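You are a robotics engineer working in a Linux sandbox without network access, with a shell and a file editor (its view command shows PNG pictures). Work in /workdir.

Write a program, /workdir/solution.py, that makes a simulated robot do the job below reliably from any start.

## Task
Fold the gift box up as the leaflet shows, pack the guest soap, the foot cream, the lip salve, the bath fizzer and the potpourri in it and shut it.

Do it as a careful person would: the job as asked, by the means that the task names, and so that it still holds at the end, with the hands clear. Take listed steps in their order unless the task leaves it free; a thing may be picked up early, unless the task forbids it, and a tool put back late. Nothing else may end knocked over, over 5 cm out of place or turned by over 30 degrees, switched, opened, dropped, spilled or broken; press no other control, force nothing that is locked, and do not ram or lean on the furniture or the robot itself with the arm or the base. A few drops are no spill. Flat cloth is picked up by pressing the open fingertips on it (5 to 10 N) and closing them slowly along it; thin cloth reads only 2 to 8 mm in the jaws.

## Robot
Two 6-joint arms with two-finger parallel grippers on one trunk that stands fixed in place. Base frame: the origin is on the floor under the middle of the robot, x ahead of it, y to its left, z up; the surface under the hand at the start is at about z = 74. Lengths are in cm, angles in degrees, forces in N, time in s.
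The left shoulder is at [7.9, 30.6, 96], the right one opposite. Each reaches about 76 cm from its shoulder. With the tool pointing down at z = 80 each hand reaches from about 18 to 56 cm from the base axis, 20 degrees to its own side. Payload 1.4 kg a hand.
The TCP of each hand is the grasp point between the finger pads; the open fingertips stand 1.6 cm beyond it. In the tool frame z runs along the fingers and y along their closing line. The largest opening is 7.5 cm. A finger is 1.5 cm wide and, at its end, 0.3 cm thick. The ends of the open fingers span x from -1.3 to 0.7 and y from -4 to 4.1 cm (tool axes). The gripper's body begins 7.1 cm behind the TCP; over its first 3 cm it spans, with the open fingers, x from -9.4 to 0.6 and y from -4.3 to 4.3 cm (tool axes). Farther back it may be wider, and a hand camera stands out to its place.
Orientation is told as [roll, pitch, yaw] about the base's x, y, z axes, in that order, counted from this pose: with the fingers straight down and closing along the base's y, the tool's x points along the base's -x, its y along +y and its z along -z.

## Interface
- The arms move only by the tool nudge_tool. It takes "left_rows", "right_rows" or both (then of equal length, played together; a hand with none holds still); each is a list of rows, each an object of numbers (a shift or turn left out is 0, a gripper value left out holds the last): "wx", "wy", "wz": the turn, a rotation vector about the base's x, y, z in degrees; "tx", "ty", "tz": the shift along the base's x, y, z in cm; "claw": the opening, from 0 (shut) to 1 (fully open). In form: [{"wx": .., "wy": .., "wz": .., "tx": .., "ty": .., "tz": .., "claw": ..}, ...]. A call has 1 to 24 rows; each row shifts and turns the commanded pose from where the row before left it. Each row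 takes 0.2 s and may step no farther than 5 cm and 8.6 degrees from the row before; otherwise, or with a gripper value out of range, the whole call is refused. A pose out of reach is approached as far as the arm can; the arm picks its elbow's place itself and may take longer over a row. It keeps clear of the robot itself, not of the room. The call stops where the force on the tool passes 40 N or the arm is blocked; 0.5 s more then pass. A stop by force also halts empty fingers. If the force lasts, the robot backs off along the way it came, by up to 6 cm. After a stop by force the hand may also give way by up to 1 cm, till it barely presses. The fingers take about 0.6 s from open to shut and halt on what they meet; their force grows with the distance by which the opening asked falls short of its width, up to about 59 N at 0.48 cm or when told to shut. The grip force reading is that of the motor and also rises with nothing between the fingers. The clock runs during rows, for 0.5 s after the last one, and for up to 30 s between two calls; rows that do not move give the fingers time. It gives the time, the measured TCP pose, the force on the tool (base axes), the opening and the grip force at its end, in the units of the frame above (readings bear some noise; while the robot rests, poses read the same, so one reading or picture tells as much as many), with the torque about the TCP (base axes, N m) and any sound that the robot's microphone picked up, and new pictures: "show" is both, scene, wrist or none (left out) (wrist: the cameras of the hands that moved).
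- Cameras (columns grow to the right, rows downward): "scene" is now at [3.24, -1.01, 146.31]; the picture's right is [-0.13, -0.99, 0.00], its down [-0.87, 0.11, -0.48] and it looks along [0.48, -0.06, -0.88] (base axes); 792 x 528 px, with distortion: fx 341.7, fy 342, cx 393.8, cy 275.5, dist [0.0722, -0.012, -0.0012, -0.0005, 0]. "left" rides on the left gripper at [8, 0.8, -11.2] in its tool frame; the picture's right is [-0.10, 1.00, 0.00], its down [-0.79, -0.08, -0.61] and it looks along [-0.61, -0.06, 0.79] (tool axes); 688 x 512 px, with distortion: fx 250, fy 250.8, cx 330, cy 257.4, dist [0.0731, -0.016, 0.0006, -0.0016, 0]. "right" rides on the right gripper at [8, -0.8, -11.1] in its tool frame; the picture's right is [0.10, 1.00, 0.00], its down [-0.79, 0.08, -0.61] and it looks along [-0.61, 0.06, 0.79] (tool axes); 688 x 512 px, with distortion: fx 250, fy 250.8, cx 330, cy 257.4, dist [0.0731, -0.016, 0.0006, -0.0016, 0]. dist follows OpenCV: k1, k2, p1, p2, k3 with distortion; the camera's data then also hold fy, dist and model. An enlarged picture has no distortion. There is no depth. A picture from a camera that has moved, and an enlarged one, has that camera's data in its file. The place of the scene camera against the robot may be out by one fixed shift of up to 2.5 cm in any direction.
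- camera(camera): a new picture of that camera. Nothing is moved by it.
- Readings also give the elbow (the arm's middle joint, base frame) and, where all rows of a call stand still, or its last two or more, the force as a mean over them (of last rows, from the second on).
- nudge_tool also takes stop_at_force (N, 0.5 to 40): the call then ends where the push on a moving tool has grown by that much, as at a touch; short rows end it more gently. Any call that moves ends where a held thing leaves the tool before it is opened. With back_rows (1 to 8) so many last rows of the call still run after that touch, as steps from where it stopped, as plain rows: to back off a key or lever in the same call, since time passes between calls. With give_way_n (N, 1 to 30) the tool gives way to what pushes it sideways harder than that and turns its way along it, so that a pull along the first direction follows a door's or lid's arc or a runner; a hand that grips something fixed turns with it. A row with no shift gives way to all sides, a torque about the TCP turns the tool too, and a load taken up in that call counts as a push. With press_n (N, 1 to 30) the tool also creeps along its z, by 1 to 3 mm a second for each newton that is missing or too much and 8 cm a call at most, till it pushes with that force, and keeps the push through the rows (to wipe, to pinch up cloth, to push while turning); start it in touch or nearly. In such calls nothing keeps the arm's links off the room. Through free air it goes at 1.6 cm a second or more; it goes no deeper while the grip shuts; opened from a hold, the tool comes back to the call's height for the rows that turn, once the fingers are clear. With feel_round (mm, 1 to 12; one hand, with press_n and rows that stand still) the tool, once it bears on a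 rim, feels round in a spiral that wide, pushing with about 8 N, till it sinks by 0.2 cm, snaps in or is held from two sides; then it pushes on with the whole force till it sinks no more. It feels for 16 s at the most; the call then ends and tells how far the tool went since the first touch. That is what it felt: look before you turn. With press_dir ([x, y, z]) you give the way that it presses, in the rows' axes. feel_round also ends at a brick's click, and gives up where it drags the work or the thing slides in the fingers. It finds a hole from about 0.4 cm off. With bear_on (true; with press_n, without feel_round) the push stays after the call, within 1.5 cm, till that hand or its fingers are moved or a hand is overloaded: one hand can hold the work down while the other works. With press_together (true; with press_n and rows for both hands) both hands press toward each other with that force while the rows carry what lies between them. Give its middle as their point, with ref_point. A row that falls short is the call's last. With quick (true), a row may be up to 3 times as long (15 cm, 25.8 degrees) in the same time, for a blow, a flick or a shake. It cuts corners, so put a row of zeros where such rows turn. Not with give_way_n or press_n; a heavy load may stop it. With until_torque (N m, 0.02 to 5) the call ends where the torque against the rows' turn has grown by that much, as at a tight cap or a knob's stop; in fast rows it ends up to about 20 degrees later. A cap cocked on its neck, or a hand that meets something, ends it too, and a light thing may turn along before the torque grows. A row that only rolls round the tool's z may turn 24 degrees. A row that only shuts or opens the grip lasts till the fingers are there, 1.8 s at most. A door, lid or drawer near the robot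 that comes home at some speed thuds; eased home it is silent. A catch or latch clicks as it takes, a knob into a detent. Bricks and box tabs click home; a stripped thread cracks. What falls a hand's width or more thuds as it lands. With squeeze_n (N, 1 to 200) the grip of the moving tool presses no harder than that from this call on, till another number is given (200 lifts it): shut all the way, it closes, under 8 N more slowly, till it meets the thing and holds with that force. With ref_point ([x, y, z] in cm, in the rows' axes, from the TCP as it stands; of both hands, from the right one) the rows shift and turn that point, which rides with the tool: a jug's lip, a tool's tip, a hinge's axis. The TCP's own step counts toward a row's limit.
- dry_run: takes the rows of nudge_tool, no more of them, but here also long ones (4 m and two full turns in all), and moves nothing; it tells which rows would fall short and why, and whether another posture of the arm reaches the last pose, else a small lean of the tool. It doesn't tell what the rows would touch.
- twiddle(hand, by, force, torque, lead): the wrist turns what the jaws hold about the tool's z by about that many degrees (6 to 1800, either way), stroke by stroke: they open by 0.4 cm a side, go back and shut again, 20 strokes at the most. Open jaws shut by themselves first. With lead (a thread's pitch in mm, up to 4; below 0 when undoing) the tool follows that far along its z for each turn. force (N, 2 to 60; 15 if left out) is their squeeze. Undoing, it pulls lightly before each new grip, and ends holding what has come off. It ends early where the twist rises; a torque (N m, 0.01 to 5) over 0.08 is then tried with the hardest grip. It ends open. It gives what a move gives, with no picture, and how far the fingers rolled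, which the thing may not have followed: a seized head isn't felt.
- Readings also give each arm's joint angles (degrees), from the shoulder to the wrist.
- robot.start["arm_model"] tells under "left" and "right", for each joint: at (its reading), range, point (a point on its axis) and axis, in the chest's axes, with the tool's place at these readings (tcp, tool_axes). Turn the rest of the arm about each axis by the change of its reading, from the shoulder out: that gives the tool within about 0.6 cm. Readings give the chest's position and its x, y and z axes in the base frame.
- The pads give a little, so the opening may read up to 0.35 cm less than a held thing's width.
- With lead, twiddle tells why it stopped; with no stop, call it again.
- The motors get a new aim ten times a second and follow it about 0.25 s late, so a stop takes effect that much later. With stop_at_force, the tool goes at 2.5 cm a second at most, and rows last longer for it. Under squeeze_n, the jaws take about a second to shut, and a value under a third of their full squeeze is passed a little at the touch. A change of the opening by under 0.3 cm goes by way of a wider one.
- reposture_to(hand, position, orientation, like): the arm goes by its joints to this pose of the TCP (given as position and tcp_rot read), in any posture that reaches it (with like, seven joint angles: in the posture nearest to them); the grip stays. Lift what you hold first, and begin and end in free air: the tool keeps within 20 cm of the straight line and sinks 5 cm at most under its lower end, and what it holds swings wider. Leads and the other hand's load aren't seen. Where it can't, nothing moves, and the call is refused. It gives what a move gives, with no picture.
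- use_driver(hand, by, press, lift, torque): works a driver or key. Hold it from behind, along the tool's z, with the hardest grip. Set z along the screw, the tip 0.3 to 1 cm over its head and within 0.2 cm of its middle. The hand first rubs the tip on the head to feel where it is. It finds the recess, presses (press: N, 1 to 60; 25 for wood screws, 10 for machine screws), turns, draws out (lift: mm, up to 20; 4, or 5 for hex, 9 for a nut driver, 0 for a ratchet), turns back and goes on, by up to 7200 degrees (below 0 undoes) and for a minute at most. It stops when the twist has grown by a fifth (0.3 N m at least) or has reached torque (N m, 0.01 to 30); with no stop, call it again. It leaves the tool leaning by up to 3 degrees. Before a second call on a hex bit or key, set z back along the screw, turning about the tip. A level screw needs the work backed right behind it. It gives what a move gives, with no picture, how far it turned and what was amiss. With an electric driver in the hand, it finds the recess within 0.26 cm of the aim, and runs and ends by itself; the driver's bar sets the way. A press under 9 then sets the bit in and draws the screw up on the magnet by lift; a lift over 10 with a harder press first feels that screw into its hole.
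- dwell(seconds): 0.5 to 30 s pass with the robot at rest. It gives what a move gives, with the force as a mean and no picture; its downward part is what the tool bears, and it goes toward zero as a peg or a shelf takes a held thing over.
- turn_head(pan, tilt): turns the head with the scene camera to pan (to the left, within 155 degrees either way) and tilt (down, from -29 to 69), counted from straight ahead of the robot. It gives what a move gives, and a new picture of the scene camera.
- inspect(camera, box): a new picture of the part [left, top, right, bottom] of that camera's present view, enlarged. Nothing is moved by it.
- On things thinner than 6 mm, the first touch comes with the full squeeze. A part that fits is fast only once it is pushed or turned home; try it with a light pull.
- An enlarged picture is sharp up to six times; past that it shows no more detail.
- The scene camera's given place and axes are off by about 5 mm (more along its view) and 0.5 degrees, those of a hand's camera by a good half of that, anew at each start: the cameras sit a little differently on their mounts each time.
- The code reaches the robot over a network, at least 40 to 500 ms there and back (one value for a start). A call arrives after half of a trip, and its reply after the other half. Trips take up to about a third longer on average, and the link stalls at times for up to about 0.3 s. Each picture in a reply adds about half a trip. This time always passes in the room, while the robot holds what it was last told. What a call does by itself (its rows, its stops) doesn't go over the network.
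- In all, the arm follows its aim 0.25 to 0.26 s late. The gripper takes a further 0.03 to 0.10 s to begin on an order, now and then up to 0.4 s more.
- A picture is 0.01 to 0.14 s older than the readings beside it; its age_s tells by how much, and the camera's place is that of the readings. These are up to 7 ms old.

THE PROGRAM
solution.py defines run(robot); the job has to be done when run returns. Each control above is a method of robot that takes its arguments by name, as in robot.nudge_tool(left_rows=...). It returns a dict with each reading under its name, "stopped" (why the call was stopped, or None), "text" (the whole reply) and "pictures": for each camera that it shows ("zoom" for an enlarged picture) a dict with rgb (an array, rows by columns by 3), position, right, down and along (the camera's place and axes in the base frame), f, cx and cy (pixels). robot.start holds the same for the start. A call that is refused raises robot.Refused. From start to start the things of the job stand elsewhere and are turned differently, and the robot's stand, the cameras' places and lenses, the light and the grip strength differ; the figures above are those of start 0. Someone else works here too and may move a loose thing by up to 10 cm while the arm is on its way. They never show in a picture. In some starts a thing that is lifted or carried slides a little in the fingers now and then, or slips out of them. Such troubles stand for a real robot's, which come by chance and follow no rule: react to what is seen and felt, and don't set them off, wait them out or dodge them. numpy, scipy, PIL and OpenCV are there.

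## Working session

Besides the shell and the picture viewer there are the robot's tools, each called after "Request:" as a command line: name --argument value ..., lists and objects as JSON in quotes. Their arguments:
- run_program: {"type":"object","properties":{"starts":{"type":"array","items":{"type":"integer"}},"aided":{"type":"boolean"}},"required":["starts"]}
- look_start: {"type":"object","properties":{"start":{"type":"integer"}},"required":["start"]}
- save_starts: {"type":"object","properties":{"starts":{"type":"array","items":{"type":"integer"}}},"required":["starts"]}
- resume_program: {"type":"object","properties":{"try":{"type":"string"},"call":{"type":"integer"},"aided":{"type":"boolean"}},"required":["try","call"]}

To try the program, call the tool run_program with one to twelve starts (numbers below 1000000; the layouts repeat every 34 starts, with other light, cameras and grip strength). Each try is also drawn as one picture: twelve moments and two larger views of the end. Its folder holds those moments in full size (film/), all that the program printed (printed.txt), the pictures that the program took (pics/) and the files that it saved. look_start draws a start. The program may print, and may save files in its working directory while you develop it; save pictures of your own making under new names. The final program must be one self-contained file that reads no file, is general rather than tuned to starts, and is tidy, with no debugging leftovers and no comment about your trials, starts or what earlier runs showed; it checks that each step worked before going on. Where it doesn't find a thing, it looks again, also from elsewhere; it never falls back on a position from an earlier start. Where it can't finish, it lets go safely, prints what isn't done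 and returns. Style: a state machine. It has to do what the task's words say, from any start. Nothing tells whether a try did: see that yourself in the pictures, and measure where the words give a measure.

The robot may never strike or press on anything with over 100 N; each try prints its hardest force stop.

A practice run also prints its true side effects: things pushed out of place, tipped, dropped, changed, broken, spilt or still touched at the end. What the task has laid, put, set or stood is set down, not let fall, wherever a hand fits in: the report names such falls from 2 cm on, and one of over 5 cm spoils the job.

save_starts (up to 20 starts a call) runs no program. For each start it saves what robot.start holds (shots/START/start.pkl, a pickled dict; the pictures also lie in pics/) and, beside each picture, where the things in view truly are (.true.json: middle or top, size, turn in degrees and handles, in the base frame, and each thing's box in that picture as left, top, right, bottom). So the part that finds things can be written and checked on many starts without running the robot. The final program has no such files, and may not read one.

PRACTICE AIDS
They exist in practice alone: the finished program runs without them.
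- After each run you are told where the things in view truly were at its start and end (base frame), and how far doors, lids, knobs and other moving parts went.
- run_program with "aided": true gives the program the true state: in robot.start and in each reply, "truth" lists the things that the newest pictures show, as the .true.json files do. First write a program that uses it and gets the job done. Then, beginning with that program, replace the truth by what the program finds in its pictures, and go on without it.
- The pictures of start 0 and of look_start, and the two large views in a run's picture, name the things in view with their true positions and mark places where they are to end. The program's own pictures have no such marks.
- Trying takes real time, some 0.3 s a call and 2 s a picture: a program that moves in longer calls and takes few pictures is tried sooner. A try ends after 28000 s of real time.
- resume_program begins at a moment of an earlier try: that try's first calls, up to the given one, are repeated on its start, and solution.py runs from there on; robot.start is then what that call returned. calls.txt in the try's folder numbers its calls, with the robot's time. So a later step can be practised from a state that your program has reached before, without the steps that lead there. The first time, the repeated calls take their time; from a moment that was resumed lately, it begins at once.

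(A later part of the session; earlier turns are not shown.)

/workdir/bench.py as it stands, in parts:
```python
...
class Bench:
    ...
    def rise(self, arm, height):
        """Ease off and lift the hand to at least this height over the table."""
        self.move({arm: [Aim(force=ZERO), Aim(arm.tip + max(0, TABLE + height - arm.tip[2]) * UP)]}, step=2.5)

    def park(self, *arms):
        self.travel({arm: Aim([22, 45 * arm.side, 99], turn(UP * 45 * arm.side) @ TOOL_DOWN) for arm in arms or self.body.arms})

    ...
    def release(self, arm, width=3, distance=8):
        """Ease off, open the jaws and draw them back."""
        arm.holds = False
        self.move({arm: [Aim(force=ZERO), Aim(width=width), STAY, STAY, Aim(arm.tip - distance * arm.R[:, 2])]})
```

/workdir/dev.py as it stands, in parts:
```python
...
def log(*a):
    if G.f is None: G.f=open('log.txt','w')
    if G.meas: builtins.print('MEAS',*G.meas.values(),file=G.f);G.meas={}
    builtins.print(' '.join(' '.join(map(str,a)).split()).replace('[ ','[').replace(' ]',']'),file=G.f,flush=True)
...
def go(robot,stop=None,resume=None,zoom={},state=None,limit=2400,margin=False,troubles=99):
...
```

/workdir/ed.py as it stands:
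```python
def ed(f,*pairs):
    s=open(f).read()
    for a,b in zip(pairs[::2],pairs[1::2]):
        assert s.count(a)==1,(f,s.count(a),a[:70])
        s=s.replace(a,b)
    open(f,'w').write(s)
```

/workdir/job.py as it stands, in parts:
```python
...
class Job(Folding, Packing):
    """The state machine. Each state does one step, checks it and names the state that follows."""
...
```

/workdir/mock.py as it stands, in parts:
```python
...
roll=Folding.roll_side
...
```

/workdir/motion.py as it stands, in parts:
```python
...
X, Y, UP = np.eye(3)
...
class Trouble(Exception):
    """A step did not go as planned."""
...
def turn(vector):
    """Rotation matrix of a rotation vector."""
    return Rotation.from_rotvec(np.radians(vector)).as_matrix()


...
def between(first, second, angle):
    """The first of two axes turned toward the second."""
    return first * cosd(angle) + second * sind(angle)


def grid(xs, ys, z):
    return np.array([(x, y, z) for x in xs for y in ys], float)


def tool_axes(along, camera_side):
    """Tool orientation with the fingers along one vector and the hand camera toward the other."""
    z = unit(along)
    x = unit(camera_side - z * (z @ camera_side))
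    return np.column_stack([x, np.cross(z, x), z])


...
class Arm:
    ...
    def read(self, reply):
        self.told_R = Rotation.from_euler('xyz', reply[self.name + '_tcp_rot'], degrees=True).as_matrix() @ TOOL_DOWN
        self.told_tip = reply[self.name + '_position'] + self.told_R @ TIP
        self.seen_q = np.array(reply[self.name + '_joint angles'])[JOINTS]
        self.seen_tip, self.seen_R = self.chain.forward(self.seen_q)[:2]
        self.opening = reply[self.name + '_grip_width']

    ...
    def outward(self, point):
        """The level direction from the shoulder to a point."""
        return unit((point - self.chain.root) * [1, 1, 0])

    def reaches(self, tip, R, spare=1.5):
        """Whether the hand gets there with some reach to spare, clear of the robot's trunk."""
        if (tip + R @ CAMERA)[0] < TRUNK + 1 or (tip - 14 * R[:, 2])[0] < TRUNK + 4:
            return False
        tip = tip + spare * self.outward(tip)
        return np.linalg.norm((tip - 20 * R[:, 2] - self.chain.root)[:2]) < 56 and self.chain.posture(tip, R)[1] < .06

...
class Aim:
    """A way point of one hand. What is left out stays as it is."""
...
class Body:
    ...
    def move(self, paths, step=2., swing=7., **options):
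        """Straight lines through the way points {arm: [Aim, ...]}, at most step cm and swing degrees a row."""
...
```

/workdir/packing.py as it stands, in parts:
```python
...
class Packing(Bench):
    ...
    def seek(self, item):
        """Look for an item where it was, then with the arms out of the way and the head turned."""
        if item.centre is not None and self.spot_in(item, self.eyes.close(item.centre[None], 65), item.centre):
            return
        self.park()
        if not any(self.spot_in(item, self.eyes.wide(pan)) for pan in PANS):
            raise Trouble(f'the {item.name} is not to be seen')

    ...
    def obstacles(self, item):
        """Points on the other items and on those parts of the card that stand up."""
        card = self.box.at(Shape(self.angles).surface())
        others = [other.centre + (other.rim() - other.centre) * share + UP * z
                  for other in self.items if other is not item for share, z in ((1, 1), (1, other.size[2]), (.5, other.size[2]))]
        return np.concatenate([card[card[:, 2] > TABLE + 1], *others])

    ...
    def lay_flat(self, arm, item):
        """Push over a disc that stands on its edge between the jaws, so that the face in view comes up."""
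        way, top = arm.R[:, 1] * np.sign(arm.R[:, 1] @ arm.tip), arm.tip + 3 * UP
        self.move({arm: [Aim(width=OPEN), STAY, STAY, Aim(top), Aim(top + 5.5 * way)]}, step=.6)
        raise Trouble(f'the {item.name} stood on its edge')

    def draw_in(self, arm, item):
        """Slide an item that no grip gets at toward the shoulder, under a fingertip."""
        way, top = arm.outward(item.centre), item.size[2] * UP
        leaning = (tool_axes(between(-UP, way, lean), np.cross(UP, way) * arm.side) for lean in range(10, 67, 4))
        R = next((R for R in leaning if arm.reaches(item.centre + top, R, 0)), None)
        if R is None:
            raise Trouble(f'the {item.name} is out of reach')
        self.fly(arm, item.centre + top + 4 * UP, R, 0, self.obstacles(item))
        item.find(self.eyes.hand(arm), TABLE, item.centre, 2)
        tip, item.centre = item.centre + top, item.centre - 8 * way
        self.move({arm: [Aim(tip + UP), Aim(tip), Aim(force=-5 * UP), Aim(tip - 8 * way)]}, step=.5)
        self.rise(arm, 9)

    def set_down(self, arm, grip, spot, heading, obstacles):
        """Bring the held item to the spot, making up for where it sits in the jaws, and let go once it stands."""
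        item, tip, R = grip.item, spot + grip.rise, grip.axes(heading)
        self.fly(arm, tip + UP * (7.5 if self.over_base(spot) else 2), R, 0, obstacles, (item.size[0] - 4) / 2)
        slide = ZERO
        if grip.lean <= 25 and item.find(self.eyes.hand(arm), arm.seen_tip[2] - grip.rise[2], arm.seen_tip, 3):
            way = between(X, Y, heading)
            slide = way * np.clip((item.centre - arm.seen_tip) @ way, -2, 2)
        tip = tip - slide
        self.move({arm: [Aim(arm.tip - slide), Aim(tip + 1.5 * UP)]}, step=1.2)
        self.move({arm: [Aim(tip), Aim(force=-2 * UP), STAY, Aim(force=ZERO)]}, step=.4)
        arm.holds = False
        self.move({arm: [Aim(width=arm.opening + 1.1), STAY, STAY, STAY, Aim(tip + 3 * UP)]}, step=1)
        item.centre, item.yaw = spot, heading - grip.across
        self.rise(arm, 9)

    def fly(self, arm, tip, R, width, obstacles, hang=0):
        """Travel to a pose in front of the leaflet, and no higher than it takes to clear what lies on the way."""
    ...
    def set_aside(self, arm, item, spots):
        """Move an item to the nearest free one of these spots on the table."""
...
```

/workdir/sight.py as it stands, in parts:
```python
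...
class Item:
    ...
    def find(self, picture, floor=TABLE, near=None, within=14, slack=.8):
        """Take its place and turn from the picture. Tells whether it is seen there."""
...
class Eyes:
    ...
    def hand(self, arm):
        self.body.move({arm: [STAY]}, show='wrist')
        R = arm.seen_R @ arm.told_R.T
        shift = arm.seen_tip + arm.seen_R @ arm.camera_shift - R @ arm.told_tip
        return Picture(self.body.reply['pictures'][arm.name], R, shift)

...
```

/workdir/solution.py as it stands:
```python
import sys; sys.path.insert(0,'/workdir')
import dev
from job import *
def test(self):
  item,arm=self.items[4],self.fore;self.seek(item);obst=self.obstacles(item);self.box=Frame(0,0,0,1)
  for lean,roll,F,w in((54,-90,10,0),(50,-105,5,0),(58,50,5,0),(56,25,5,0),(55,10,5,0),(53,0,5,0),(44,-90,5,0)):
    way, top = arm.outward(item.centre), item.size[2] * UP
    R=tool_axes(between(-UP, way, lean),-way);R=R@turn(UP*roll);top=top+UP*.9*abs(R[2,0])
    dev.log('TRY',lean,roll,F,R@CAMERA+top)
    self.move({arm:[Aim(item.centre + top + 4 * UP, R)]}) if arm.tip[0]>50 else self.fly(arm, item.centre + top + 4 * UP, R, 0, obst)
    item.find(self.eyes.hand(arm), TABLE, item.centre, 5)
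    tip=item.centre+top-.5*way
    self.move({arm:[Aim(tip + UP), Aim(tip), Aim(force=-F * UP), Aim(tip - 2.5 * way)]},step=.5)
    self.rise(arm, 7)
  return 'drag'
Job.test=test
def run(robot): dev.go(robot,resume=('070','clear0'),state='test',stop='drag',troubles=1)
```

```bash
cd /workdir; cut -c1-190 runs/073_start29/log.txt | head -70
```

```text
=== test call 44 t 0
[45] FIND cream scene [78.2 -31.3] err [0.3 -0.8] 0
TRY 54 -90 10 [-10.4 -8.2 9.5]
[46] fly:193 r[44.9 -30.9 5.9] e[-0.1 -0.1 -0.1] F[0 -2 4] w0.00 box[48.5 -7.6 -19.]
[48] FIND cream hand [79.4 -30.7] err [1.5 -0.2] 0
[49] test:13 r[77. -30.9 3.3] e[0.6 -0.1 1.3] r[0 -3 0] F[-5 0 1] w0.00 !!['stopped in row 17 (right hand): the arm was blocked (hand on something outside); the commanded pose is now the mea
PRINT test: stopped in row 17 (right hand): the arm was blocked (hand on something outside); the commanded pose is now the measured one
[50] back_off:43 l[21.9 45. 25.1] e[-0.1 -0. 0.1] F[-3 -1 -3] w0.00 r[76.8 -30.8 3.] e[-0.2 0. -0.3] F[-4 0 1] w0.00
[51] release:123 l[21.9 45. 30.1] e[-0.1 -0. 0.1] r[8 -7 0] MISS[-43 -7 93 86 90 1] F[-1 -2 -5] w2.01
[52] rise:59 l[22. 45. 30.1] e[-0. -0. 0.1] r[8 -8 0] MISS[-43 -7 93 86 90 1] F[0 -1 -3] w2.01
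[53] back_off:43 l[22. 45. 30.1] e[-0. -0. 0.1] r[8 -8 0] MISS[-43 -7 93 86 90 1] F[-1 0 -2] w2.01 r[76.9 -30.8 3.1] e[-0.1 0. -0.2] F[-4 -1 2] w0.00
[54] release:123 r[72.2 -30.9 4.3] e[-0.7 -0.1 -1.8] r[0 3 0] F[9 0 -3] w2.01 cream[77.2 -30.4 75.]-34
=== END test call 57 t 104 Ns=0 Fs=0 Nfe=-0 Ffe=-0 Fbe=0 fw=-0 top=-0 in=0 bw=-0 Fw=0
```

```bash
cd /workdir; sed -i 's/((54,-90,10,0),(50,-105,5,0),/((58,-50,5,0),/' solution.py
```

```text
(no output)
```

Request:
resume_program --try "070_start29" --call 44 --aided true

```text
start 29: the program ran to its end; ended at 132 s after 26 calls; force stops 0; side effects: none; picture: runs/074_start29/film.png
truly, at the start (base frame, cm): gift box middle [48.5, -7.6, 74.1], turned -19.0 degrees; guest soap middle [50.6, -34.5, 75.0], turned 142.0 degrees; gift box inside top [48.5, -7.5, 74.3], turned -19.0 degrees; foot cream middle [77.9, -30.5, 75.0], turned -34.0 degrees; lip salve middle [63.6, -34.9, 74.8], turned 53.0 degrees; bath fizzer middle [59.1, 44.2, 75.0], turned -164.0 degrees; potpourri middle [66.8, 35.0, 75.0], turned 9.0 degrees; gift box inner wall middle [42.9, -24.2, 74.1], turned to 0.0 degrees (shut 90.0, open 0.0); gift box wall top middle [43.8, -21.5, 74.1], turned to -0.0 degrees (shut 90.0, open 0.0); gift box left lid wing middle [46.3, 17.7, 74.1], turned to 0.0 degrees (shut 90.0, open 0.0); gift box left front ear middle [34.1, -15.2, 74.1], turned to -0.0 degrees (shut 90.0, open 0.0); gift box front wall middle [44.7, -18.8, 74.1], turned to -0.0 degrees (shut 90.0, open 0.0); gift box lid flap middle [59.3, 24.2, 74.1], turned to 0.0 degrees (shut 90.0, open 0.0)
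truly, at the end (base frame, cm): gift box middle [48.5, -7.6, 74.1], turned -19.0 degrees; guest soap middle [50.6, -34.5, 75.0], turned 142.0 degrees; gift box inside top [48.5, -7.5, 74.3], turned -19.0 degrees; foot cream middle [77.3, -30.1, 75.0], turned -37.0 degrees; lip salve middle [63.7, -35.1, 74.8], turned 53.0 degrees; bath fizzer middle [59.1, 44.2, 75.0], turned -164.0 degrees; potpourri middle [66.8, 35.0, 75.0], turned 9.0 degrees; gift box right front ear middle [55.3, -22.4, 74.1], turned to -0.0 degrees (shut 90.0, open 0.0); gift box right side middle [59.1, -11.2, 74.1], turned to 0.0 degrees (shut 90.0, open 0.0); leaflet middle [85.6, -3.4, 87.3], turned -97.0 degrees; gift box front wall middle [44.7, -18.8, 74.1], turned to -0.0 degrees (shut 90.0, open 0.0); gift box right back ear middle [62.8, -0.2, 74.1], turned to 0.0 degrees (shut 90.0, open 0.0); gift box wall top middle [43.8, -21.5, 74.1], turned to -0.0 degrees (shut 90.0, open 0.0); gift box inner wall middle [42.9, -24.2, 74.1], turned to 0.0 degrees (shut 90.0, open 0.0); gift box back wall middle [52.2, 3.5, 74.1], turned to -0.0 degrees (shut 90.0, open 0.0); gift box right lid wing middle [65.6, 11.1, 74.1], turned to 0.0 degrees (shut 90.0, open 0.0)
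truly, parts that move: gift box inner wall turns from 90 (shut) to 0 (open) degrees: 0 at the start, 0 to 0 on the way, 0 at the end; gift box wall top turns from 90 (shut) to 0 (open) degrees: -0 at the start, -0 to -0 on the way, -0 at the end; gift box left lid wing turns from 90 (shut) to 0 (open) degrees: 0 at the start, 0 to 0 on the way, 0 at the end; gift box left front ear turns from 90 (shut) to 0 (open) degrees: -0 at the start, -0 to -0 on the way, -0 at the end; gift box front wall turns from 90 (shut) to 0 (open) degrees: -0 at the start, -0 to -0 on the way, -0 at the end; gift box lid flap turns from 90 (shut) to 0 (open) degrees: 0 at the start, 0 to 0 on the way, 0 at the end; gift box right front ear turns from 90 (shut) to 0 (open) degrees: -0 at the start, -0 to -0 on the way, -0 at the end; gift box right side turns from 90 (shut) to 0 (open) degrees: 0 at the start, 0 to 0 on the way, 0 at the end
```

```bash
cd /workdir; cut -c1-190 runs/074_start29/log.txt | head -70
```

```text
=== test call 44 t 0
[45] FIND cream scene [78.2 -31.3] err [0.3 -0.8] 0
TRY 58 -50 5 [-13.8 -6.2 4.7]
[46] fly:193 r[44.9 -31. 6.4] e[-0.1 -0.1 -0.1] F[0 -1 4] w0.00 box[48.5 -7.6 -19.]
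[48] FIND cream hand False
[49] test:13 r[74.7 -31.3 1.3] e[-0.5 -0.1 -1.2] F[12 0 -1] w0.00 cream[78.1 -30.1 75.]-37
TRY 58 50 5 [-13.6 6.5 4.7]
[51] test:10 r[78.2 -31.1 6.9] e[-0. 0.2 0.4] F[-16 2 2] w0.00
[52] FIND cream hand [80.7 -31.5] err [2.6 -1.4] 1
[53] test:13 r[78.1 -31.5 3.2] e[0.4 0. 0.7] F[10 0 3] w0.00
TRY 56 25 5 [-14.8 3.7 3.6]
[55] test:10 r[80.5 -31.4 6.6] e[-0.2 0.2 -0.1] r[0 -7 -1] MISS[-3 80 36 -1 89 25] F[-8 0 3] w0.00
[56] hand:308 r[80.5 -31.4 6.6] e[-0.2 0.2 -0.1] r[0 -7 -1] MISS[-3 80 36 -1 89 25] F[-10 0 2] w0.00
[56] FIND cream hand False
[57] test:13 r[78.1 -31.2 3.3] e[0.4 0.3 0.6] F[13 0 3] w0.00
TRY 55 10 5 [-15.2 1.7 3.4]
[59] test:10 r[80.5 -31.6 6.7] e[-0.3 -0. -0.] r[0 -9 -1] MISS[-2 80 36 -1 89 10] F[-1 -1 0] w0.00
[60] hand:308 r[80.5 -31.6 6.8] e[-0.2 -0. 0.] r[0 -9 -1] MISS[-2 80 36 -1 89 10] F[-9 0 2] w0.00
[60] FIND cream hand False
[61] test:13 r[78. -31.3 3.3] e[0.3 0.2 0.6] F[15 0 3] w0.00
TRY 53 0 5 [-15.2 0.2 3.8]
[63] test:10 r[80.7 -31.6 7.7] e[0. -0. 0.9] r[0 -12 0] MISS[-1 80 36 -1 89 0] F[-6 0 2] w0.00
[64] hand:308 r[80.7 -31.6 7.5] e[-0. -0. 0.8] r[0 -11 0] MISS[-1 80 36 -1 89 0] F[-7 0 2] w0.00
[64] FIND cream hand False
[65] test:13 r[78. -31.5 3.3] e[0.2 0. 0.5] r[-1 -3 0] MISS[-1 81 36 8 89 0] F[9 0 2] w0.00
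[66] rise:59 r[77.3 -31.3 5.8] e[-0.4 0.2 -1.2] MISS[-1 76 36 13 89 0] F[1 0 -4] w0.00
TRY 44 -90 5 [-9. -8.2 11.2]
[67] test:10 r[80.6 -31.5 6.5] e[-0.1 0. 0.5] r[1 -12 3] MISS[2 81 36 6 89 -90] F[0 0 1] w0.00
[68] hand:308 r[80.6 -31.5 6.4] e[-0.2 0. 0.4] r[1 -12 3] MISS[2 81 36 6 89 -90] F[-7 0 1] w0.00
[68] FIND cream hand [79.3 -29.9] err [1.3 0.2] 1
[69] test:13 r[76.8 -29.7 2.6] e[0.5 0.1 0.6] F[9 0 3] w0.00 cream[77.5 -30.1 75.]-37
=== END drag call 70 t 132 Ns=0 Fs=0 Nfe=-0 Ffe=-0 Fbe=0 fw=-0 top=-0 in=0 bw=-0 Fw=0
```

```bash
cd /workdir; ls runs/06[45]_start{10,44}/state*clear0.pkl; cat > solution.py <<'E'
import sys; sys.path.insert(0,'/workdir')
import dev
from job import *
def test(self):
  for i,lean,roll,F,step in((4,54,-90,5,.5),(4,30,-90,5,.5),(4,30,0,5,.5),(4,54,-90,5,.15),(0,54,-90,5,.5),(1,54,-90,5,.5),(3,54,-90,5,.5)):
    item=self.items[i];arm=self.body.arms[int(item.centre[1]<0)];self.seek(item);obst=self.obstacles(item)
    way, top = arm.outward(item.centre), item.size[2] * UP
    R=tool_axes(between(-UP, way, lean),-way);R=R@turn(-UP*roll*arm.side);top=top+UP*.9*abs(R[2,0])
    dev.log('TRY',item.name,lean,roll,F,step,arm.reaches(item.centre+top,R,0))
    if not arm.reaches(item.centre+top,R,0): continue
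    self.fly(arm, item.centre + top + 4 * UP, R, 0, obst)
    item.find(self.eyes.hand(arm), TABLE, item.centre, 2)
    tip=item.centre+top
    self.move({arm:[Aim(tip + UP), Aim(tip), Aim(force=-F * UP)]},step=.5)
    self.move({arm:[Aim(tip - 2.5 * way)]},step=step)
    self.rise(arm, 9);self.park()
  return 'drag'
Job.test=test
def run(robot): dev.go(robot,resume=('06[45]','clear0'),state='test',stop='drag',troubles=1)
E
```

```text
runs/064_start44/state_044_clear0.pklls: cannot access 'runs/06[45]_start10/state*clear0.pkl': No such file or directory
```

Request:
resume_program --try "064_start44" --call 44 --aided true

```text
start 44: the program ran to its end; ended at 182 s after 47 calls; force stops 0; side effects: none; picture: runs/075_start44/film.png
truly, at the start (base frame, cm): gift box middle [46.1, -20.2, 74.1], turned 5.0 degrees; guest soap middle [29.6, -52.1, 75.0], turned -151.0 degrees; gift box inside top [46.1, -20.0, 74.3], turned 5.0 degrees; foot cream middle [68.3, -36.6, 75.0], turned -134.0 degrees; lip salve middle [42.3, -50.5, 74.8], turned 36.0 degrees; bath fizzer middle [36.4, 32.7, 75.0], turned -43.0 degrees; potpourri middle [43.1, 22.7, 75.0], turned 120.0 degrees; gift box left front ear middle [35.9, -32.8, 74.1], turned to -0.0 degrees (shut 90.0, open 0.0); gift box left lid wing middle [34.0, 2.2, 74.1], turned to 0.0 degrees (shut 90.0, open 0.0); gift box left side middle [34.9, -21.1, 74.1], turned to 0.0 degrees (shut 90.0, open 0.0); gift box front wall middle [47.1, -31.8, 74.1], turned to -0.0 degrees (shut 90.0, open 0.0); gift box wall top middle [47.3, -34.7, 74.1], turned to -0.0 degrees (shut 90.0, open 0.0); gift box inner wall middle [47.6, -37.6, 74.1], turned to 0.0 degrees (shut 90.0, open 0.0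); gift box left back ear middle [33.9, -9.5, 74.1], turned to 0.0 degrees (shut 90.0, open 0.0); gift box lid middle [44.2, 2.7, 74.1], turned to 0.0 degrees (shut 90.0, open 0.0); gift box lid flap middle [43.2, 13.4, 74.1], turned to 0.0 degrees (shut 90.0, open 0.0)
truly, at the end (base frame, cm): gift box middle [46.1, -20.2, 74.1], turned 5.0 degrees; guest soap middle [29.6, -52.1, 75.0], turned -151.0 degrees; gift box inside top [46.1, -20.0, 74.3], turned 5.0 degrees; foot cream middle [60.3, -35.9, 75.0], turned -134.0 degrees; lip salve middle [41.9, -50.3, 74.8], turned 36.0 degrees; bath fizzer middle [36.4, 32.7, 75.0], turned -43.0 degrees; potpourri middle [41.7, 23.0, 75.0], turned 120.0 degrees; gift box left front ear middle [35.9, -32.8, 74.1], turned to -0.0 degrees (shut 90.0, open 0.0); gift box inner wall middle [47.6, -37.6, 74.1], turned to 0.0 degrees (shut 90.0, open 0.0); gift box left side middle [34.9, -21.1, 74.1], turned to 0.0 degrees (shut 90.0, open 0.0); gift box wall top middle [47.3, -34.7, 74.1], turned to -0.0 degrees (shut 90.0, open 0.0); gift box front wall middle [47.1, -31.8, 74.1], turned to -0.0 degrees (shut 90.0, open 0.0)
truly, parts that move: gift box left front ear turns from 90 (shut) to 0 (open) degrees: -0 at the start, -0 to -0 on the way, -0 at the end; gift box left lid wing turns from 90 (shut) to 0 (open) degrees: 0 at the start, 0 to 0 on the way, 0 at the end; gift box left side turns from 90 (shut) to 0 (open) degrees: 0 at the start, 0 to 0 on the way, 0 at the end; gift box front wall turns from 90 (shut) to 0 (open) degrees: -0 at the start, -0 to -0 on the way, -0 at the end; gift box wall top turns from 90 (shut) to 0 (open) degrees: -0 at the start, -0 to -0 on the way, -0 at the end; gift box inner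 wall turns from 90 (shut) to 0 (open) degrees: 0 at the start, 0 to 0 on the way, 0 at the end; gift box left back ear turns from 90 (shut) to 0 (open) degrees: 0 at the start, 0 to 0 on the way, 0 at the end; gift box lid turns from 90 (shut) to 0 (open) degrees: 0 at the start, 0 to 0 on the way, 0 at the end
```

```bash
cd /workdir; grep -v 'hand \[' runs/075_start44/log.txt | cut -c1-190 | head -70
```

```text
=== test call 44 t 0
[45] FIND cream scene [68.3 -36.7] err [0. -0.1] 0
TRY foot cream 54 -90 5 0.5 True
[46] fly:193 r[44.9 -34.4 5.9] e[-0.1 -0.1 -0.1] F[1 -1 2] w0.00 box[46.1 -20.2 5.]
[49] test:14 r[22. -18.1 2.4] e[0.1 0.1 0.4] F[-7 0 9] w0.00
[50] test:15 r[19.7 -17.5 2.5] e[0.4 0.2 0.5] F[5 -2 2] w0.00 cream[66. -36.3 75.]-134
[53] FIND cream scene [66. -36.3] err [0. -0.] 0
TRY foot cream 30 -90 5 0.5 True
[57] test:14 r[19.3 -17.5 2.3] e[0.2 0.3 0.3] F[-11 0 8] w0.00
[58] test:15 r[17.6 -17.2 2.5] e[0.9 0.2 0.5] F[7 0 2] w0.00 cream[64.2 -36.2 75.]-134
[61] FIND cream scene [64.2 -36.3] err [-0. 0.] 0
TRY foot cream 30 0 5 0.5 True
[65] test:14 r[17.6 -17.4 2.8] e[0. 0.1 0.3] F[6 -1 7] w0.00
[66] test:15 r[16.2 -17.1 2.8] e[1. -0.1 0.4] F[7 -2 3] w0.00 cream[62.8 -36.1 75.]-134
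[69] FIND cream scene [62.7 -36.1] err [0. 0.] 0
TRY foot cream 54 -90 5 0.15 True
[73] test:14 r[16.3 -17.1 2.4] e[0.2 0.1 0.4] F[-4 1 8] w0.00
[74] test:15 r[14. -16.6 2.4] e[0.3 0.1 0.4] F[4 -1 1] w0.00 cream[60.3 -36. 75.]-134
[77] FIND salve scene [42.3 -50.4] err [0. 0.1]
TRY lip salve 54 -90 5 0.5 True
[80] test:14 r[-5.7 -30.1 2.] e[0.1 0. 0.3] F[-2 1 8] w0.00
[81] test:15 r[-7.8 -28.8 2.] e[0.1 -0.1 0.3] F[0 -3 3] w0.00
[82] rise:59 r[-8.4 -28.7 9.] e[-0.4 0. 0.] F[-1 1 -4] w0.00 salve[41.9 -50.3 74.8]36
[84] FIND ourri scene [43.1 22.5] err [0. -0.2] 2
TRY potpourri 54 -90 5 0.5 True
[87] test:14 l[1.3 41.8 2.5] e[0.5 -0.4 0.5] F[-1 2 10] w0.00
[88] test:15 l[-1.1 42.6 2.6] e[0.5 -0.3 0.6] F[3 0 6] w0.00 ourri[41.8 23. 75.]120
[91] FIND soap scene [29.6 -52.] err [-0. 0.1] 0
TRY guest soap 54 -90 5 0.5 False
=== END drag call 91 t 181 Ns=0 Fs=0 Nfe=-0 Ffe=-0 Nbe=0 Fbe=0 fw=-0 top=-0 in=0 bw=-0 lid=0 Nw=0 Fw=0 flap=0
```

```bash
cd /workdir; python3 - <<'E'
import re
s=open('packing.py').read()
a=s.index('    def draw_in');b=s.index('    def set_down')
s=s[:a]+'''    def draw_in(self, arm, item):
        """Slide an item that no grip gets at toward the shoulder, with the fingertips hooked over its top edge."""
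        def hook():
            rim = item.rim()
            normals = map(unit, np.cross(np.roll(rim, -1, 0) - np.roll(rim, 1, 0), UP))
            behind = [point + 1.5 * normal + 1.3 * UP for point, normal in zip(rim, normals) if normal @ way > .45]
            for lean, tip in itertools.product(range(30, 71, 4), sorted(behind, key=lambda tip: -tip @ way)):
                R = tool_axes(between(-UP, way, lean), np.cross(UP, way) * arm.side)
                if arm.reaches(tip, R, 0):
                    return tip, R
            raise Trouble(f'the {item.name} is out of reach')

        way = arm.outward(item.centre)
        tip, R = hook()
        self.fly(arm, tip + 4.5 * UP, R, 0, self.obstacles(item))
        item.find(self.eyes.hand(arm), TABLE, item.centre, 2)
        tip, R = hook()
        self.move({arm: [Aim(tip + 2 * UP, R), Aim(tip), Aim(force=-2 * UP), Aim(tip - 9 * way)]}, step=.5)
        item.centre = item.centre - 7 * way
        self.rise(arm, 9)

'''+s[b:]
open('packing.py','w').write(s)
E
cat > solution.py <<'E'
import sys; sys.path.insert(0,'/workdir')
import dev
from job import *
def test(s):
    for i,arm in ((0,s.fore),(4,s.fore),(1,s.aft),(4,s.fore)):
        it=s.items[i];s.seek(it);s.draw_in(arm,it);s.park();s.seek(it)
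    return 'drag'
Job.test=test
def run(robot): dev.go(robot,resume=('070','clear0'),state='test',stop='drag',troubles=1,zoom={'draw_in':130})
E
python3 mock.py s 29
```

```text
29 done t=929 {'roll_side:73 deg': 4, 'turn_flap:253 deg': 6, 'turn_flap:254 deg': 4, 'hold_for_lid:297 deg': 5} near_s.catchr:54=5.0body-cam far_si.catchl:54=5.7fore-j5 square.push_overr:104=5.4body-body square.push_overl:101=4.5body-body square.riser:59=4.3body-body front.raise_frontr:139=3.5body-body lid.crease_lidl:210=4.2cam-fore flap.turn_flapl:253=4.1j4-j5 LEAFpack.flyr:203=0.5fing LEAFpack.draw_inr:166=-0.2fing LEAFpack.riser:59=4.1fing
```

Request:
resume_program --try "070_start29" --call 44 --aided true

```text
start 29: the program ran to its end; ended at 169 s after 44 calls; force stops 0; side effects: none; picture: runs/076_start29/film.png
truly, at the start (base frame, cm): gift box middle [48.5, -7.6, 74.1], turned -19.0 degrees; guest soap middle [50.6, -34.5, 75.0], turned 142.0 degrees; gift box inside top [48.5, -7.5, 74.3], turned -19.0 degrees; foot cream middle [77.9, -30.5, 75.0], turned -34.0 degrees; lip salve middle [63.6, -34.9, 74.8], turned 53.0 degrees; bath fizzer middle [59.1, 44.2, 75.0], turned -164.0 degrees; potpourri middle [66.8, 35.0, 75.0], turned 9.0 degrees; gift box inner wall middle [42.9, -24.2, 74.1], turned to 0.0 degrees (shut 90.0, open 0.0); gift box wall top middle [43.8, -21.5, 74.1], turned to -0.0 degrees (shut 90.0, open 0.0); gift box left lid wing middle [46.3, 17.7, 74.1], turned to 0.0 degrees (shut 90.0, open 0.0); gift box left front ear middle [34.1, -15.2, 74.1], turned to -0.0 degrees (shut 90.0, open 0.0); gift box front wall middle [44.7, -18.8, 74.1], turned to -0.0 degrees (shut 90.0, open 0.0); gift box lid flap middle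 [59.3, 24.2, 74.1], turned to 0.0 degrees (shut 90.0, open 0.0)
truly, at the end (base frame, cm): gift box middle [48.5, -7.6, 74.1], turned -19.0 degrees; guest soap middle [49.3, -34.5, 75.0], turned 141.0 degrees; gift box inside top [48.5, -7.5, 74.3], turned -19.0 degrees; foot cream middle [68.3, -31.2, 75.0], turned -16.0 degrees; lip salve middle [54.9, -34.4, 74.8], turned 54.0 degrees; bath fizzer middle [59.1, 44.2, 75.0], turned -164.0 degrees; potpourri middle [58.1, 34.3, 75.0], turned 9.0 degrees; gift box inner wall middle [42.9, -24.2, 74.1], turned to 0.0 degrees (shut 90.0, open 0.0); gift box left front ear middle [34.1, -15.2, 74.1], turned to -0.0 degrees (shut 90.0, open 0.0); gift box wall top middle [43.8, -21.5, 74.1], turned to -0.0 degrees (shut 90.0, open 0.0); gift box front wall middle [44.7, -18.8, 74.1], turned to -0.0 degrees (shut 90.0, open 0.0)
truly, parts that move: gift box inner wall turns from 90 (shut) to 0 (open) degrees: 0 at the start, 0 to 0 on the way, 0 at the end; gift box wall top turns from 90 (shut) to 0 (open) degrees: -0 at the start, -0 to -0 on the way, -0 at the end; gift box left lid wing turns from 90 (shut) to 0 (open) degrees: 0 at the start, 0 to 0 on the way, 0 at the end; gift box left front ear turns from 90 (shut) to 0 (open) degrees: -0 at the start, -0 to -0 on the way, -0 at the end; gift box front wall turns from 90 (shut) to 0 (open) degrees: -0 at the start, -0 to -0 on the way, -0 at the end; gift box lid flap turns from 90 (shut) to 0 (open) degrees: 0 at the start, 0 to 0 on the way, 0 at the end; gift box right front ear turns from 90 (shut) to 0 (open) degrees: -0 at the start, -0 to -0 on the way, -0 at the end; gift box right side turns from 90 (shut) to 0 (open) degrees: 0 at the start, 0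 to 0 on the way, 0 at the end
```

```bash
cd /workdir; cat runs/076_start29/log.txt | cut -c1-190 | head -70
```

```text
=== test call 44 t 0
[45] FIND salve scene [63.9 -35.7] err [0.3 -0.8]
[46] fly:201 r[44.9 -33.8 5.7] e[-0.1 -0.1 -0.1] F[2 -1 1] w0.00 box[48.5 -7.6 -19.]
[48] FIND salve hand [64.2 -35.6] err [0.6 -0.7]
[49] draw_in:166 r[20.5 -21.1 1.] F[7 1 -1] w0.00 salve[57.5 -34.5 74.8]53
[51] draw_in:166 r[17.9 -21.8 0.9] e[-0.2 -0.1 -0.4] F[6 2 -1] w0.00 salve[54.9 -34.4 74.8]54 soap[49.4 -34.5 75.]141
[55] FIND salve scene [55.1 -35.1] err [0.2 -0.7]
[56] FIND cream scene [78.2 -31.3] err [0.3 -0.8] 0
[59] FIND cream hand [79.3 -31.1] err [1.4 -0.6] 0
[60] draw_in:166 r[29.4 -10.1 2.] F[4 2 1] w0.00 cream[72.1 -30.2 75.]-32
[62] draw_in:166 r[27.1 -10.9 2.1] e[0.6 0.2 0.8] F[6 2 -1] w0.00 cream[69.7 -30.2 75.]-31
[64] rise:59 r[26.5 -11.1 8.5] e[0. -0.1 -0.5] F[3 2 -3] w0.00 cream[69.4 -30.2 75.]-29
[66] FIND cream scene [69.7 -31.] err [0.3 -0.8] 0
[67] FIND ourri scene [66.7 34.1] err [-0.1 -0.9] 0
[70] FIND ourri hand [67.4 34.] err [0.6 -1.] 0
[71] draw_in:166 l[5.3 45.6 1.2] F[9 3 0] w0.00 ourri[63.7 34.9 75.]9
[73] draw_in:166 l[0.1 43.4 1.1] e[-0.1 0. -0.2] F[7 3 -1] w0.00 ourri[58.2 34.3 75.]9
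[77] FIND ourri scene [58. 33.5] err [-0.1 -0.8] 0
[78] FIND cream scene [69.7 -31.] err [0.3 -0.8] 0
[81] FIND cream hand [70.3 -30.7] err [0.9 -0.5] 0
[82] draw_in:166 r[22.3 -13.3 0.8] F[8 4 0] w0.00 cream[68.3 -31.2 75.]-16
[84] draw_in:166 r[19.8 -14.1 0.7] e[0.1 0. -0.6] F[10 3 -1] w0.00
[88] FIND cream scene [68.6 -31.9] err [0.3 -0.7] 0
=== END drag call 88 t 169 Ns=0 Fs=0 Nfe=-0 Ffe=-0 Nbe=0 Fbe=0 fw=-0 top=-0 in=0 bw=-0 lid=0 Nw=0 Fw=0 flap=0
```

```bash
cd /workdir; python3 - <<'E'
from ed import ed
ed('packing.py','''            for lean, tip in itertools.product(range(30, 71, 4), sorted(behind, key=lambda tip: -tip @ way)):
                R = tool_axes(between(-UP, way, lean), np.cross(UP, way) * arm.side)
''','''            for tip, lean in itertools.product(sorted(behind, key=lambda tip: abs((tip - item.centre) @ inward)), range(30, 60, 4)):
                R = tool_axes(between(-UP, way, lean), inward)
''','''        way = arm.outward(item.centre)
        tip, R = hook()
''','''        way = arm.outward(item.centre)
        inward, pull = np.cross(way, UP) * arm.side, way * np.clip((item.centre - arm.chain.root) @ way - 60, 5, 10)
        tip, R = hook()
''','Aim(tip - 9 * way)','Aim(tip - pull)','item.centre - 7 * way','item.centre - pull')
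E
python3 mock.py s 29 | grep -o 'LEAF.*'; sed -i 's/((0,s.fore),(4,s.fore),(1,s.aft),(4,s.fore))/((4,s.fore),(1,s.aft),(2,s.aft))/' solution.py
```

```text
LEAFpack.flyr:204=2.3fing LEAFpack.draw_inr:167=2.6fing LEAFpack.riser:59=4.6fing
```

Request:
resume_program --try "070_start29" --call 44 --aided true

```text
start 29: the program ran to its end; ended at 133 s after 29 calls; force stops 0; side effects: none; picture: runs/077_start29/film.png
truly, at the start (base frame, cm): gift box middle [48.5, -7.6, 74.1], turned -19.0 degrees; guest soap middle [50.6, -34.5, 75.0], turned 142.0 degrees; gift box inside top [48.5, -7.5, 74.3], turned -19.0 degrees; foot cream middle [77.9, -30.5, 75.0], turned -34.0 degrees; lip salve middle [63.6, -34.9, 74.8], turned 53.0 degrees; bath fizzer middle [59.1, 44.2, 75.0], turned -164.0 degrees; potpourri middle [66.8, 35.0, 75.0], turned 9.0 degrees; gift box inner wall middle [42.9, -24.2, 74.1], turned to 0.0 degrees (shut 90.0, open 0.0); gift box wall top middle [43.8, -21.5, 74.1], turned to -0.0 degrees (shut 90.0, open 0.0); gift box left lid wing middle [46.3, 17.7, 74.1], turned to 0.0 degrees (shut 90.0, open 0.0); gift box left front ear middle [34.1, -15.2, 74.1], turned to -0.0 degrees (shut 90.0, open 0.0); gift box front wall middle [44.7, -18.8, 74.1], turned to -0.0 degrees (shut 90.0, open 0.0); gift box lid flap middle [59.3, 24.2, 74.1], turned to 0.0 degrees (shut 90.0, open 0.0)
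truly, at the end (base frame, cm): gift box middle [48.5, -7.6, 74.1], turned -19.0 degrees; guest soap middle [50.6, -34.5, 75.0], turned 142.0 degrees; gift box inside top [48.5, -7.5, 74.3], turned -19.0 degrees; foot cream middle [68.4, -30.2, 75.0], turned -33.0 degrees; lip salve middle [63.6, -34.9, 74.8], turned 53.0 degrees; bath fizzer middle [54.5, 42.9, 75.0], turned -164.0 degrees; potpourri middle [62.2, 34.6, 75.0], turned 6.0 degrees; gift box inner wall middle [42.9, -24.2, 74.1], turned to 0.0 degrees (shut 90.0, open 0.0); gift box left front ear middle [34.1, -15.2, 74.1], turned to -0.0 degrees (shut 90.0, open 0.0); gift box wall top middle [43.8, -21.5, 74.1], turned to -0.0 degrees (shut 90.0, open 0.0); gift box front wall middle [44.7, -18.8, 74.1], turned to -0.0 degrees (shut 90.0, open 0.0)
truly, parts that move: gift box inner wall turns from 90 (shut) to 0 (open) degrees: 0 at the start, 0 to 0 on the way, 0 at the end; gift box wall top turns from 90 (shut) to 0 (open) degrees: -0 at the start, -0 to -0 on the way, -0 at the end; gift box left lid wing turns from 90 (shut) to 0 (open) degrees: 0 at the start, 0 to 0 on the way, 0 at the end; gift box left front ear turns from 90 (shut) to 0 (open) degrees: -0 at the start, -0 to -0 on the way, -0 at the end; gift box front wall turns from 90 (shut) to 0 (open) degrees: -0 at the start, -0 to -0 on the way, -0 at the end; gift box lid flap turns from 90 (shut) to 0 (open) degrees: 0 at the start, 0 to 0 on the way, 0 at the end; gift box right front ear turns from 90 (shut) to 0 (open) degrees: -0 at the start, -0 to -0 on the way, -0 at the end; gift box right side turns from 90 (shut) to 0 (open) degrees: 0 at the start, 0 to 0 on the way, 0 at the end
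```

```bash
cd /workdir; cat runs/077_start29/log.txt | cut -c1-190 | head -70; cat > solution.py <<'E'
import sys; sys.path.insert(0,'/workdir')
import dev
from job import *
def test(s):
    it=s.items[2];s.park();s.seek(it)
    s.set_aside(s.aft,it,grid(np.arange(44,50,1.5),np.arange(42,50,1.5),TABLE))
    return 'drag' if it.centre[0]<51 else 'test'
Job.test=test
def run(robot): dev.go(robot,resume=('070','clear0'),state='test',stop='drag',troubles=3)
E
```

```text
=== test call 44 t 0
[45] FIND cream scene [78.2 -31.3] err [0.3 -0.8] 0
[46] fly:202 r[44.9 -29.6 5.7] e[-0.1 -0. -0.1] F[0 -2 3] w0.00 box[48.5 -7.6 -19.]
[48] FIND cream hand [79.4 -31.6] err [1.5 -1.1] 1
[49] draw_in:167 r[29.8 -10.5 2.5] F[6 1 0] w0.00 cream[72.3 -30.3 75.]-34
[51] draw_in:167 r[26.5 -11.6 2.4] e[0.8 0.2 1.1] F[5 2 -1] w0.00 cream[68.9 -30.2 75.]-33
[53] rise:59 r[25.9 -11.9 8.7] e[0.1 -0. -0.3] F[5 3 -3] w0.00 cream[68.4 -30.2 75.]-33
[55] FIND cream scene [68.7 -31.] err [0.3 -0.8] 0
[56] FIND ourri scene [66.7 34.1] err [-0.1 -0.9] 0
[59] FIND ourri hand [67.4 34.7] err [0.6 -0.3] 2
[60] draw_in:167 l[3.5 46.3 1.2] e[0.2 -0. -0.1] F[6 3 0] w0.00 ourri[62.4 34.6 75.]6
[64] FIND ourri scene [62.1 33.7] err [-0.1 -0.9] -2
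[65] FIND izzer scene [59. 43.3] err [-0.1 -0.9]
[68] FIND izzer hand [59.4 44.1] err [0.3 -0.1]
[69] draw_in:167 l[-7.3 52.5 0.9] e[-0.1 -0.2 -0.4] F[7 6 -2] w0.00 izzer[54.6 43. 75.]-164
[73] FIND izzer scene [54.5 42.] err [-0. -0.9]
=== END drag call 73 t 133 Ns=0 Fs=0 Nfe=-0 Ffe=-0 Nbe=0 Fbe=0 fw=-0 top=-0 in=0 bw=-0 lid=0 Nw=0 Fw=0 flap=0
```

Request:
resume_program --try "066_start29" --call 58 --aided true

```text
start 29: the program ran to its end; ended at 243 s after 72 calls; force stops 0; side effects: none; picture: runs/078_start29/film.png
truly, at the start (base frame, cm): gift box middle [48.5, -7.6, 74.1], turned -19.0 degrees; guest soap middle [50.6, -34.5, 75.0], turned 142.0 degrees; gift box inside top [48.5, -7.5, 74.3], turned -19.0 degrees; foot cream middle [77.9, -30.5, 75.0], turned -34.0 degrees; lip salve middle [63.6, -34.9, 74.8], turned 53.0 degrees; bath fizzer middle [59.1, 44.2, 75.0], turned -164.0 degrees; potpourri middle [66.8, 35.0, 75.0], turned 9.0 degrees; gift box inner wall middle [42.9, -24.2, 74.1], turned to 0.0 degrees (shut 90.0, open 0.0); gift box wall top middle [43.8, -21.5, 74.1], turned to -0.0 degrees (shut 90.0, open 0.0); gift box left lid wing middle [46.3, 17.7, 74.1], turned to 0.0 degrees (shut 90.0, open 0.0); gift box left front ear middle [34.1, -15.2, 74.1], turned to -0.0 degrees (shut 90.0, open 0.0); gift box front wall middle [44.7, -18.8, 74.1], turned to -0.0 degrees (shut 90.0, open 0.0); gift box lid flap middle [59.3, 24.2, 74.1], turned to 0.0 degrees (shut 90.0, open 0.0)
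truly, at the end (base frame, cm): gift box middle [48.5, -7.6, 74.1], turned -19.0 degrees; guest soap middle [50.6, -34.5, 75.0], turned 142.0 degrees; gift box inside top [48.5, -7.5, 74.3], turned -19.0 degrees; foot cream middle [77.9, -30.5, 75.0], turned -34.0 degrees; lip salve middle [63.6, -34.9, 74.8], turned 53.0 degrees; bath fizzer middle [56.0, 54.3, 76.3], turned -152.0 degrees; potpourri middle [66.8, 35.0, 75.0], turned 9.0 degrees; gift box inner wall middle [42.9, -24.2, 74.1], turned to 0.0 degrees (shut 90.0, open 0.0); gift box left front ear middle [34.1, -15.2, 74.1], turned to -0.0 degrees (shut 90.0, open 0.0); gift box wall top middle [43.8, -21.5, 74.1], turned to -0.0 degrees (shut 90.0, open 0.0); gift box front wall middle [44.7, -18.8, 74.1], turned to -0.0 degrees (shut 90.0, open 0.0)
truly, parts that move: gift box inner wall turns from 90 (shut) to 0 (open) degrees: 0 at the start, 0 to 0 on the way, 0 at the end; gift box wall top turns from 90 (shut) to 0 (open) degrees: -0 at the start, -0 to -0 on the way, -0 at the end; gift box left lid wing turns from 90 (shut) to 0 (open) degrees: 0 at the start, 0 to 0 on the way, 0 at the end; gift box left front ear turns from 90 (shut) to 0 (open) degrees: -0 at the start, -0 to -0 on the way, -0 at the end; gift box front wall turns from 90 (shut) to 0 (open) degrees: -0 at the start, -0 to -0 on the way, -0 at the end; gift box lid flap turns from 90 (shut) to 0 (open) degrees: 0 at the start, 0 to 0 on the way, 0 at the end; gift box lid turns from 90 (shut) to 0 (open) degrees: 0 at the start, 0 to 0 on the way, 0 at the end; gift box right lid wing turns from 90 (shut) to 0 (open) degrees: 0 at the start, 0 to 0 on the way, 0 at the end
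test: the bath fizzer stood on its edge
test: the bath fizzer stood on its edge
test: the bath fizzer stood on its edge
```

```bash
cd /workdir; cat runs/078_start29/log.txt | cut -c1-150 | grep -v 'back_off\|release\|rise' | head -70
```

```text
=== test call 44 t 0
[45] park:62 l[21.9 44.9 25.1] e[-0.1 -0.1 0.1] F[2 0 1] w0.00 r[21.7 -45.5 24.2] e[-0.3 -0.5 -0.8] F[3 -2 2] w0.00 box[48.5 -7.6 -19.]
[46] FIND izzer scene [60.1 47.2] err [0.9 -0.1]
PLAN bath fizzer left across 0 lean 25 head 15 -> [48.5 46.5] box[-17.5 52.] 15 cpu 0.1
[49] FIND izzer hand False
=== test call 50 t 112
[52] FIND izzer scene [60.1 47.2] err [0.9 -0.1]
PLAN bath fizzer left across 0 lean 25 head 15 -> [48.5 46.5] box[-17.5 52.] 15 cpu 0.1
[55] FIND izzer hand False
[56] straddle:138 l[-7.2 56. 3.7] e[-0.5 -0.4 0.4] F[0 1 2] w7.47
[57] FIND izzer hand False
[58] straddle:138 l[-7.1 56.1 1.2] e[-0.4 -0.4 0.4] F[3 2 2] w7.47
[59] transfer:114 l[59.6 47.3 1.] e[-0.5 0.1 0.3] F[-7 -2 2] w1.95 izzer[58.9 47.8 76.4]-165t91
[60] lay_flat:146 l[-10.1 60.7 4.1] e[-0.4 -0.3 0.3] F[-10 -10 1] w7.50 izzer[58.4 49.8 76.3]-167t83
PRINT test: the bath fizzer stood on its edge
=== test call 68 t 150
[70] FIND izzer scene [59.4 49.9] err [1. 0.1]
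PLAN bath fizzer left across 0 lean 25 head 15 -> [48.5 49.5] box[-18.4 54.9] 15 cpu 0.1
[73] FIND izzer hand False
=== test call 74 t 158
[76] FIND izzer scene [59.4 49.9] err [1. 0.1]
PLAN bath fizzer left across 0 lean 25 head 15 -> [48.5 49.5] box[-18.4 54.9] 15 cpu 0.1
[79] FIND izzer hand False
[80] straddle:138 l[-8.7 58.5 3.7] e[-0.5 -0.2 0.5] F[3 3 1] w7.50
[81] FIND izzer hand False
[82] straddle:138 l[-8.7 58.5 1.2] e[-0.5 -0.2 0.5] F[2 1 1] w7.50
[83] transfer:114 l[58.8 49.8 1.] e[-0.5 -0.1 0.3] F[-4 -1 1] w1.95 izzer[58.3 50.4 76.4]-165t90
[84] lay_flat:146 l[-11.7 62.8 4.1] e[-0.4 -0.4 0.4] F[-11 -12 0] w7.50 izzer[57.5 52.3 76.3]-167t83
PRINT test: the bath fizzer stood on its edge
=== test call 92 t 197
[94] FIND izzer scene [58.5 52.4] err [1. 0.1]
PLAN bath fizzer left across 0 lean 25 head 30 -> [48.5 49.5] box[-18.4 54.9] 15 cpu 0.1
[97] FIND izzer hand False
=== test call 98 t 205
[100] FIND izzer scene [58.5 52.4] err [1. 0.1]
PLAN bath fizzer left across 0 lean 25 head 30 -> [48.5 49.5] box[-18.4 54.9] 15 cpu 0.1
[103] FIND izzer hand False
[104] straddle:138 l[-10.4 60.6 3.8] e[-0.5 -0.2 0.5] F[1 1 2] w7.50
[105] FIND izzer hand False
[106] straddle:138 l[-10.3 60.6 1.3] e[-0.4 -0.2 0.5] F[5 4 1] w7.50
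[107] transfer:114 l[57.9 52.4 1.] e[-0.6 0.1 0.3] F[2 1 3] w1.95 izzer[57.1 52.7 76.4]-150t89
[108] lay_flat:146 l[-14.3 63.9 3.6] e[-0.3 -0.5 -0.1] F[5 6 -1] w7.47 izzer[56. 54.4 76.3]-152t83
PRINT test: the bath fizzer stood on its edge
=== END test call 116 t 242 Nfe=-0 Nbe=0 fw=-0 top=-0 in=0 bw=0 lid=0 Nw=0 Fw=0 flap=0
```

```bash
cd /workdir; python3 - <<'E'
from ed import ed
ed('packing.py','''        """Push over a disc that stands on its edge between the jaws, so that the face in view comes up."""
        way, top = arm.R[:, 1] * np.sign(arm.R[:, 1] @ arm.tip), arm.tip + 3 * UP
        self.move({arm: [Aim(width=OPEN), STAY, STAY, Aim(top), Aim(top + 5.5 * way)]}, step=.6)
''','''        """Tip over a disc that stands on its edge in the jaws, so that the face in view comes up."""
        way = arm.R[:, 1] * np.sign(arm.R[:, 1] @ arm.tip)
        self.move({arm: [Aim(arm.tip + .7 * UP, turn(45 * np.cross(UP, way)) @ arm.R)]}, swing=4)
        self.release(arm, 5, 6)
''')
E
sed -i 's/troubles=3/troubles=2/' solution.py
```

```text
(no output)
```

Request:
resume_program --try "066_start29" --call 58 --aided true

```text
start 29: the program ran to its end; ended at 181 s after 43 calls; force stops 0; side effects: none; picture: runs/079_start29/film.png
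truly, at the start (base frame, cm): gift box middle [48.5, -7.6, 74.1], turned -19.0 degrees; guest soap middle [50.6, -34.5, 75.0], turned 142.0 degrees; gift box inside top [48.5, -7.5, 74.3], turned -19.0 degrees; foot cream middle [77.9, -30.5, 75.0], turned -34.0 degrees; lip salve middle [63.6, -34.9, 74.8], turned 53.0 degrees; bath fizzer middle [59.1, 44.2, 75.0], turned -164.0 degrees; potpourri middle [66.8, 35.0, 75.0], turned 9.0 degrees; gift box inner wall middle [42.9, -24.2, 74.1], turned to 0.0 degrees (shut 90.0, open 0.0); gift box wall top middle [43.8, -21.5, 74.1], turned to -0.0 degrees (shut 90.0, open 0.0); gift box left lid wing middle [46.3, 17.7, 74.1], turned to 0.0 degrees (shut 90.0, open 0.0); gift box left front ear middle [34.1, -15.2, 74.1], turned to -0.0 degrees (shut 90.0, open 0.0); gift box front wall middle [44.7, -18.8, 74.1], turned to -0.0 degrees (shut 90.0, open 0.0); gift box lid flap middle [59.3, 24.2, 74.1], turned to 0.0 degrees (shut 90.0, open 0.0)
truly, at the end (base frame, cm): gift box middle [48.5, -7.6, 74.1], turned -19.0 degrees; guest soap middle [50.6, -34.5, 75.0], turned 142.0 degrees; gift box inside top [48.5, -7.5, 74.3], turned -19.0 degrees; foot cream middle [77.9, -30.5, 75.0], turned -34.0 degrees; lip salve middle [63.6, -34.9, 74.8], turned 53.0 degrees; bath fizzer middle [47.1, 48.2, 75.0], turned -132.0 degrees; potpourri middle [66.8, 35.0, 75.0], turned 9.0 degrees; gift box lid flap middle [59.3, 24.2, 74.1], turned to 0.0 degrees (shut 90.0, open 0.0); gift box left lid wing middle [46.3, 17.7, 74.1], turned to 0.0 degrees (shut 90.0, open 0.0); gift box lid middle [55.8, 14.1, 74.1], turned to 0.0 degrees (shut 90.0, open 0.0); gift box inner wall middle [42.9, -24.2, 74.1], turned to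 0.0 degrees (shut 90.0, open 0.0); gift box left front ear middle [34.1, -15.2, 74.1], turned to -0.0 degrees (shut 90.0, open 0.0); gift box wall top middle [43.8, -21.5, 74.1], turned to -0.0 degrees (shut 90.0, open 0.0); gift box left back ear middle [41.6, 7.0, 74.1], turned to 0.0 degrees (shut 90.0, open 0.0); gift box right lid wing middle [65.6, 11.1, 74.1], turned to 0.0 degrees (shut 90.0, open 0.0); gift box front wall middle [44.7, -18.8, 74.1], turned to -0.0 degrees (shut 90.0, open 0.0)
truly, parts that move: gift box inner wall turns from 90 (shut) to 0 (open) degrees: 0 at the start, 0 to 0 on the way, 0 at the end; gift box wall top turns from 90 (shut) to 0 (open) degrees: -0 at the start, -0 to -0 on the way, -0 at the end; gift box left lid wing turns from 90 (shut) to 0 (open) degrees: 0 at the start, 0 to 0 on the way, 0 at the end; gift box left front ear turns from 90 (shut) to 0 (open) degrees: -0 at the start, -0 to -0 on the way, -0 at the end; gift box front wall turns from 90 (shut) to 0 (open) degrees: -0 at the start, -0 to -0 on the way, -0 at the end; gift box lid flap turns from 90 (shut) to 0 (open) degrees: 0 at the start, 0 to 0 on the way, 0 at the end; gift box lid turns from 90 (shut) to 0 (open) degrees: 0 at the start, 0 to 0 on the way, 0 at the end; gift box left back ear turns from 90 (shut) to 0 (open) degrees: 0 at the start, 0 to 0 on the way, 0 at the end
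test: the bath fizzer stood on its edge
```

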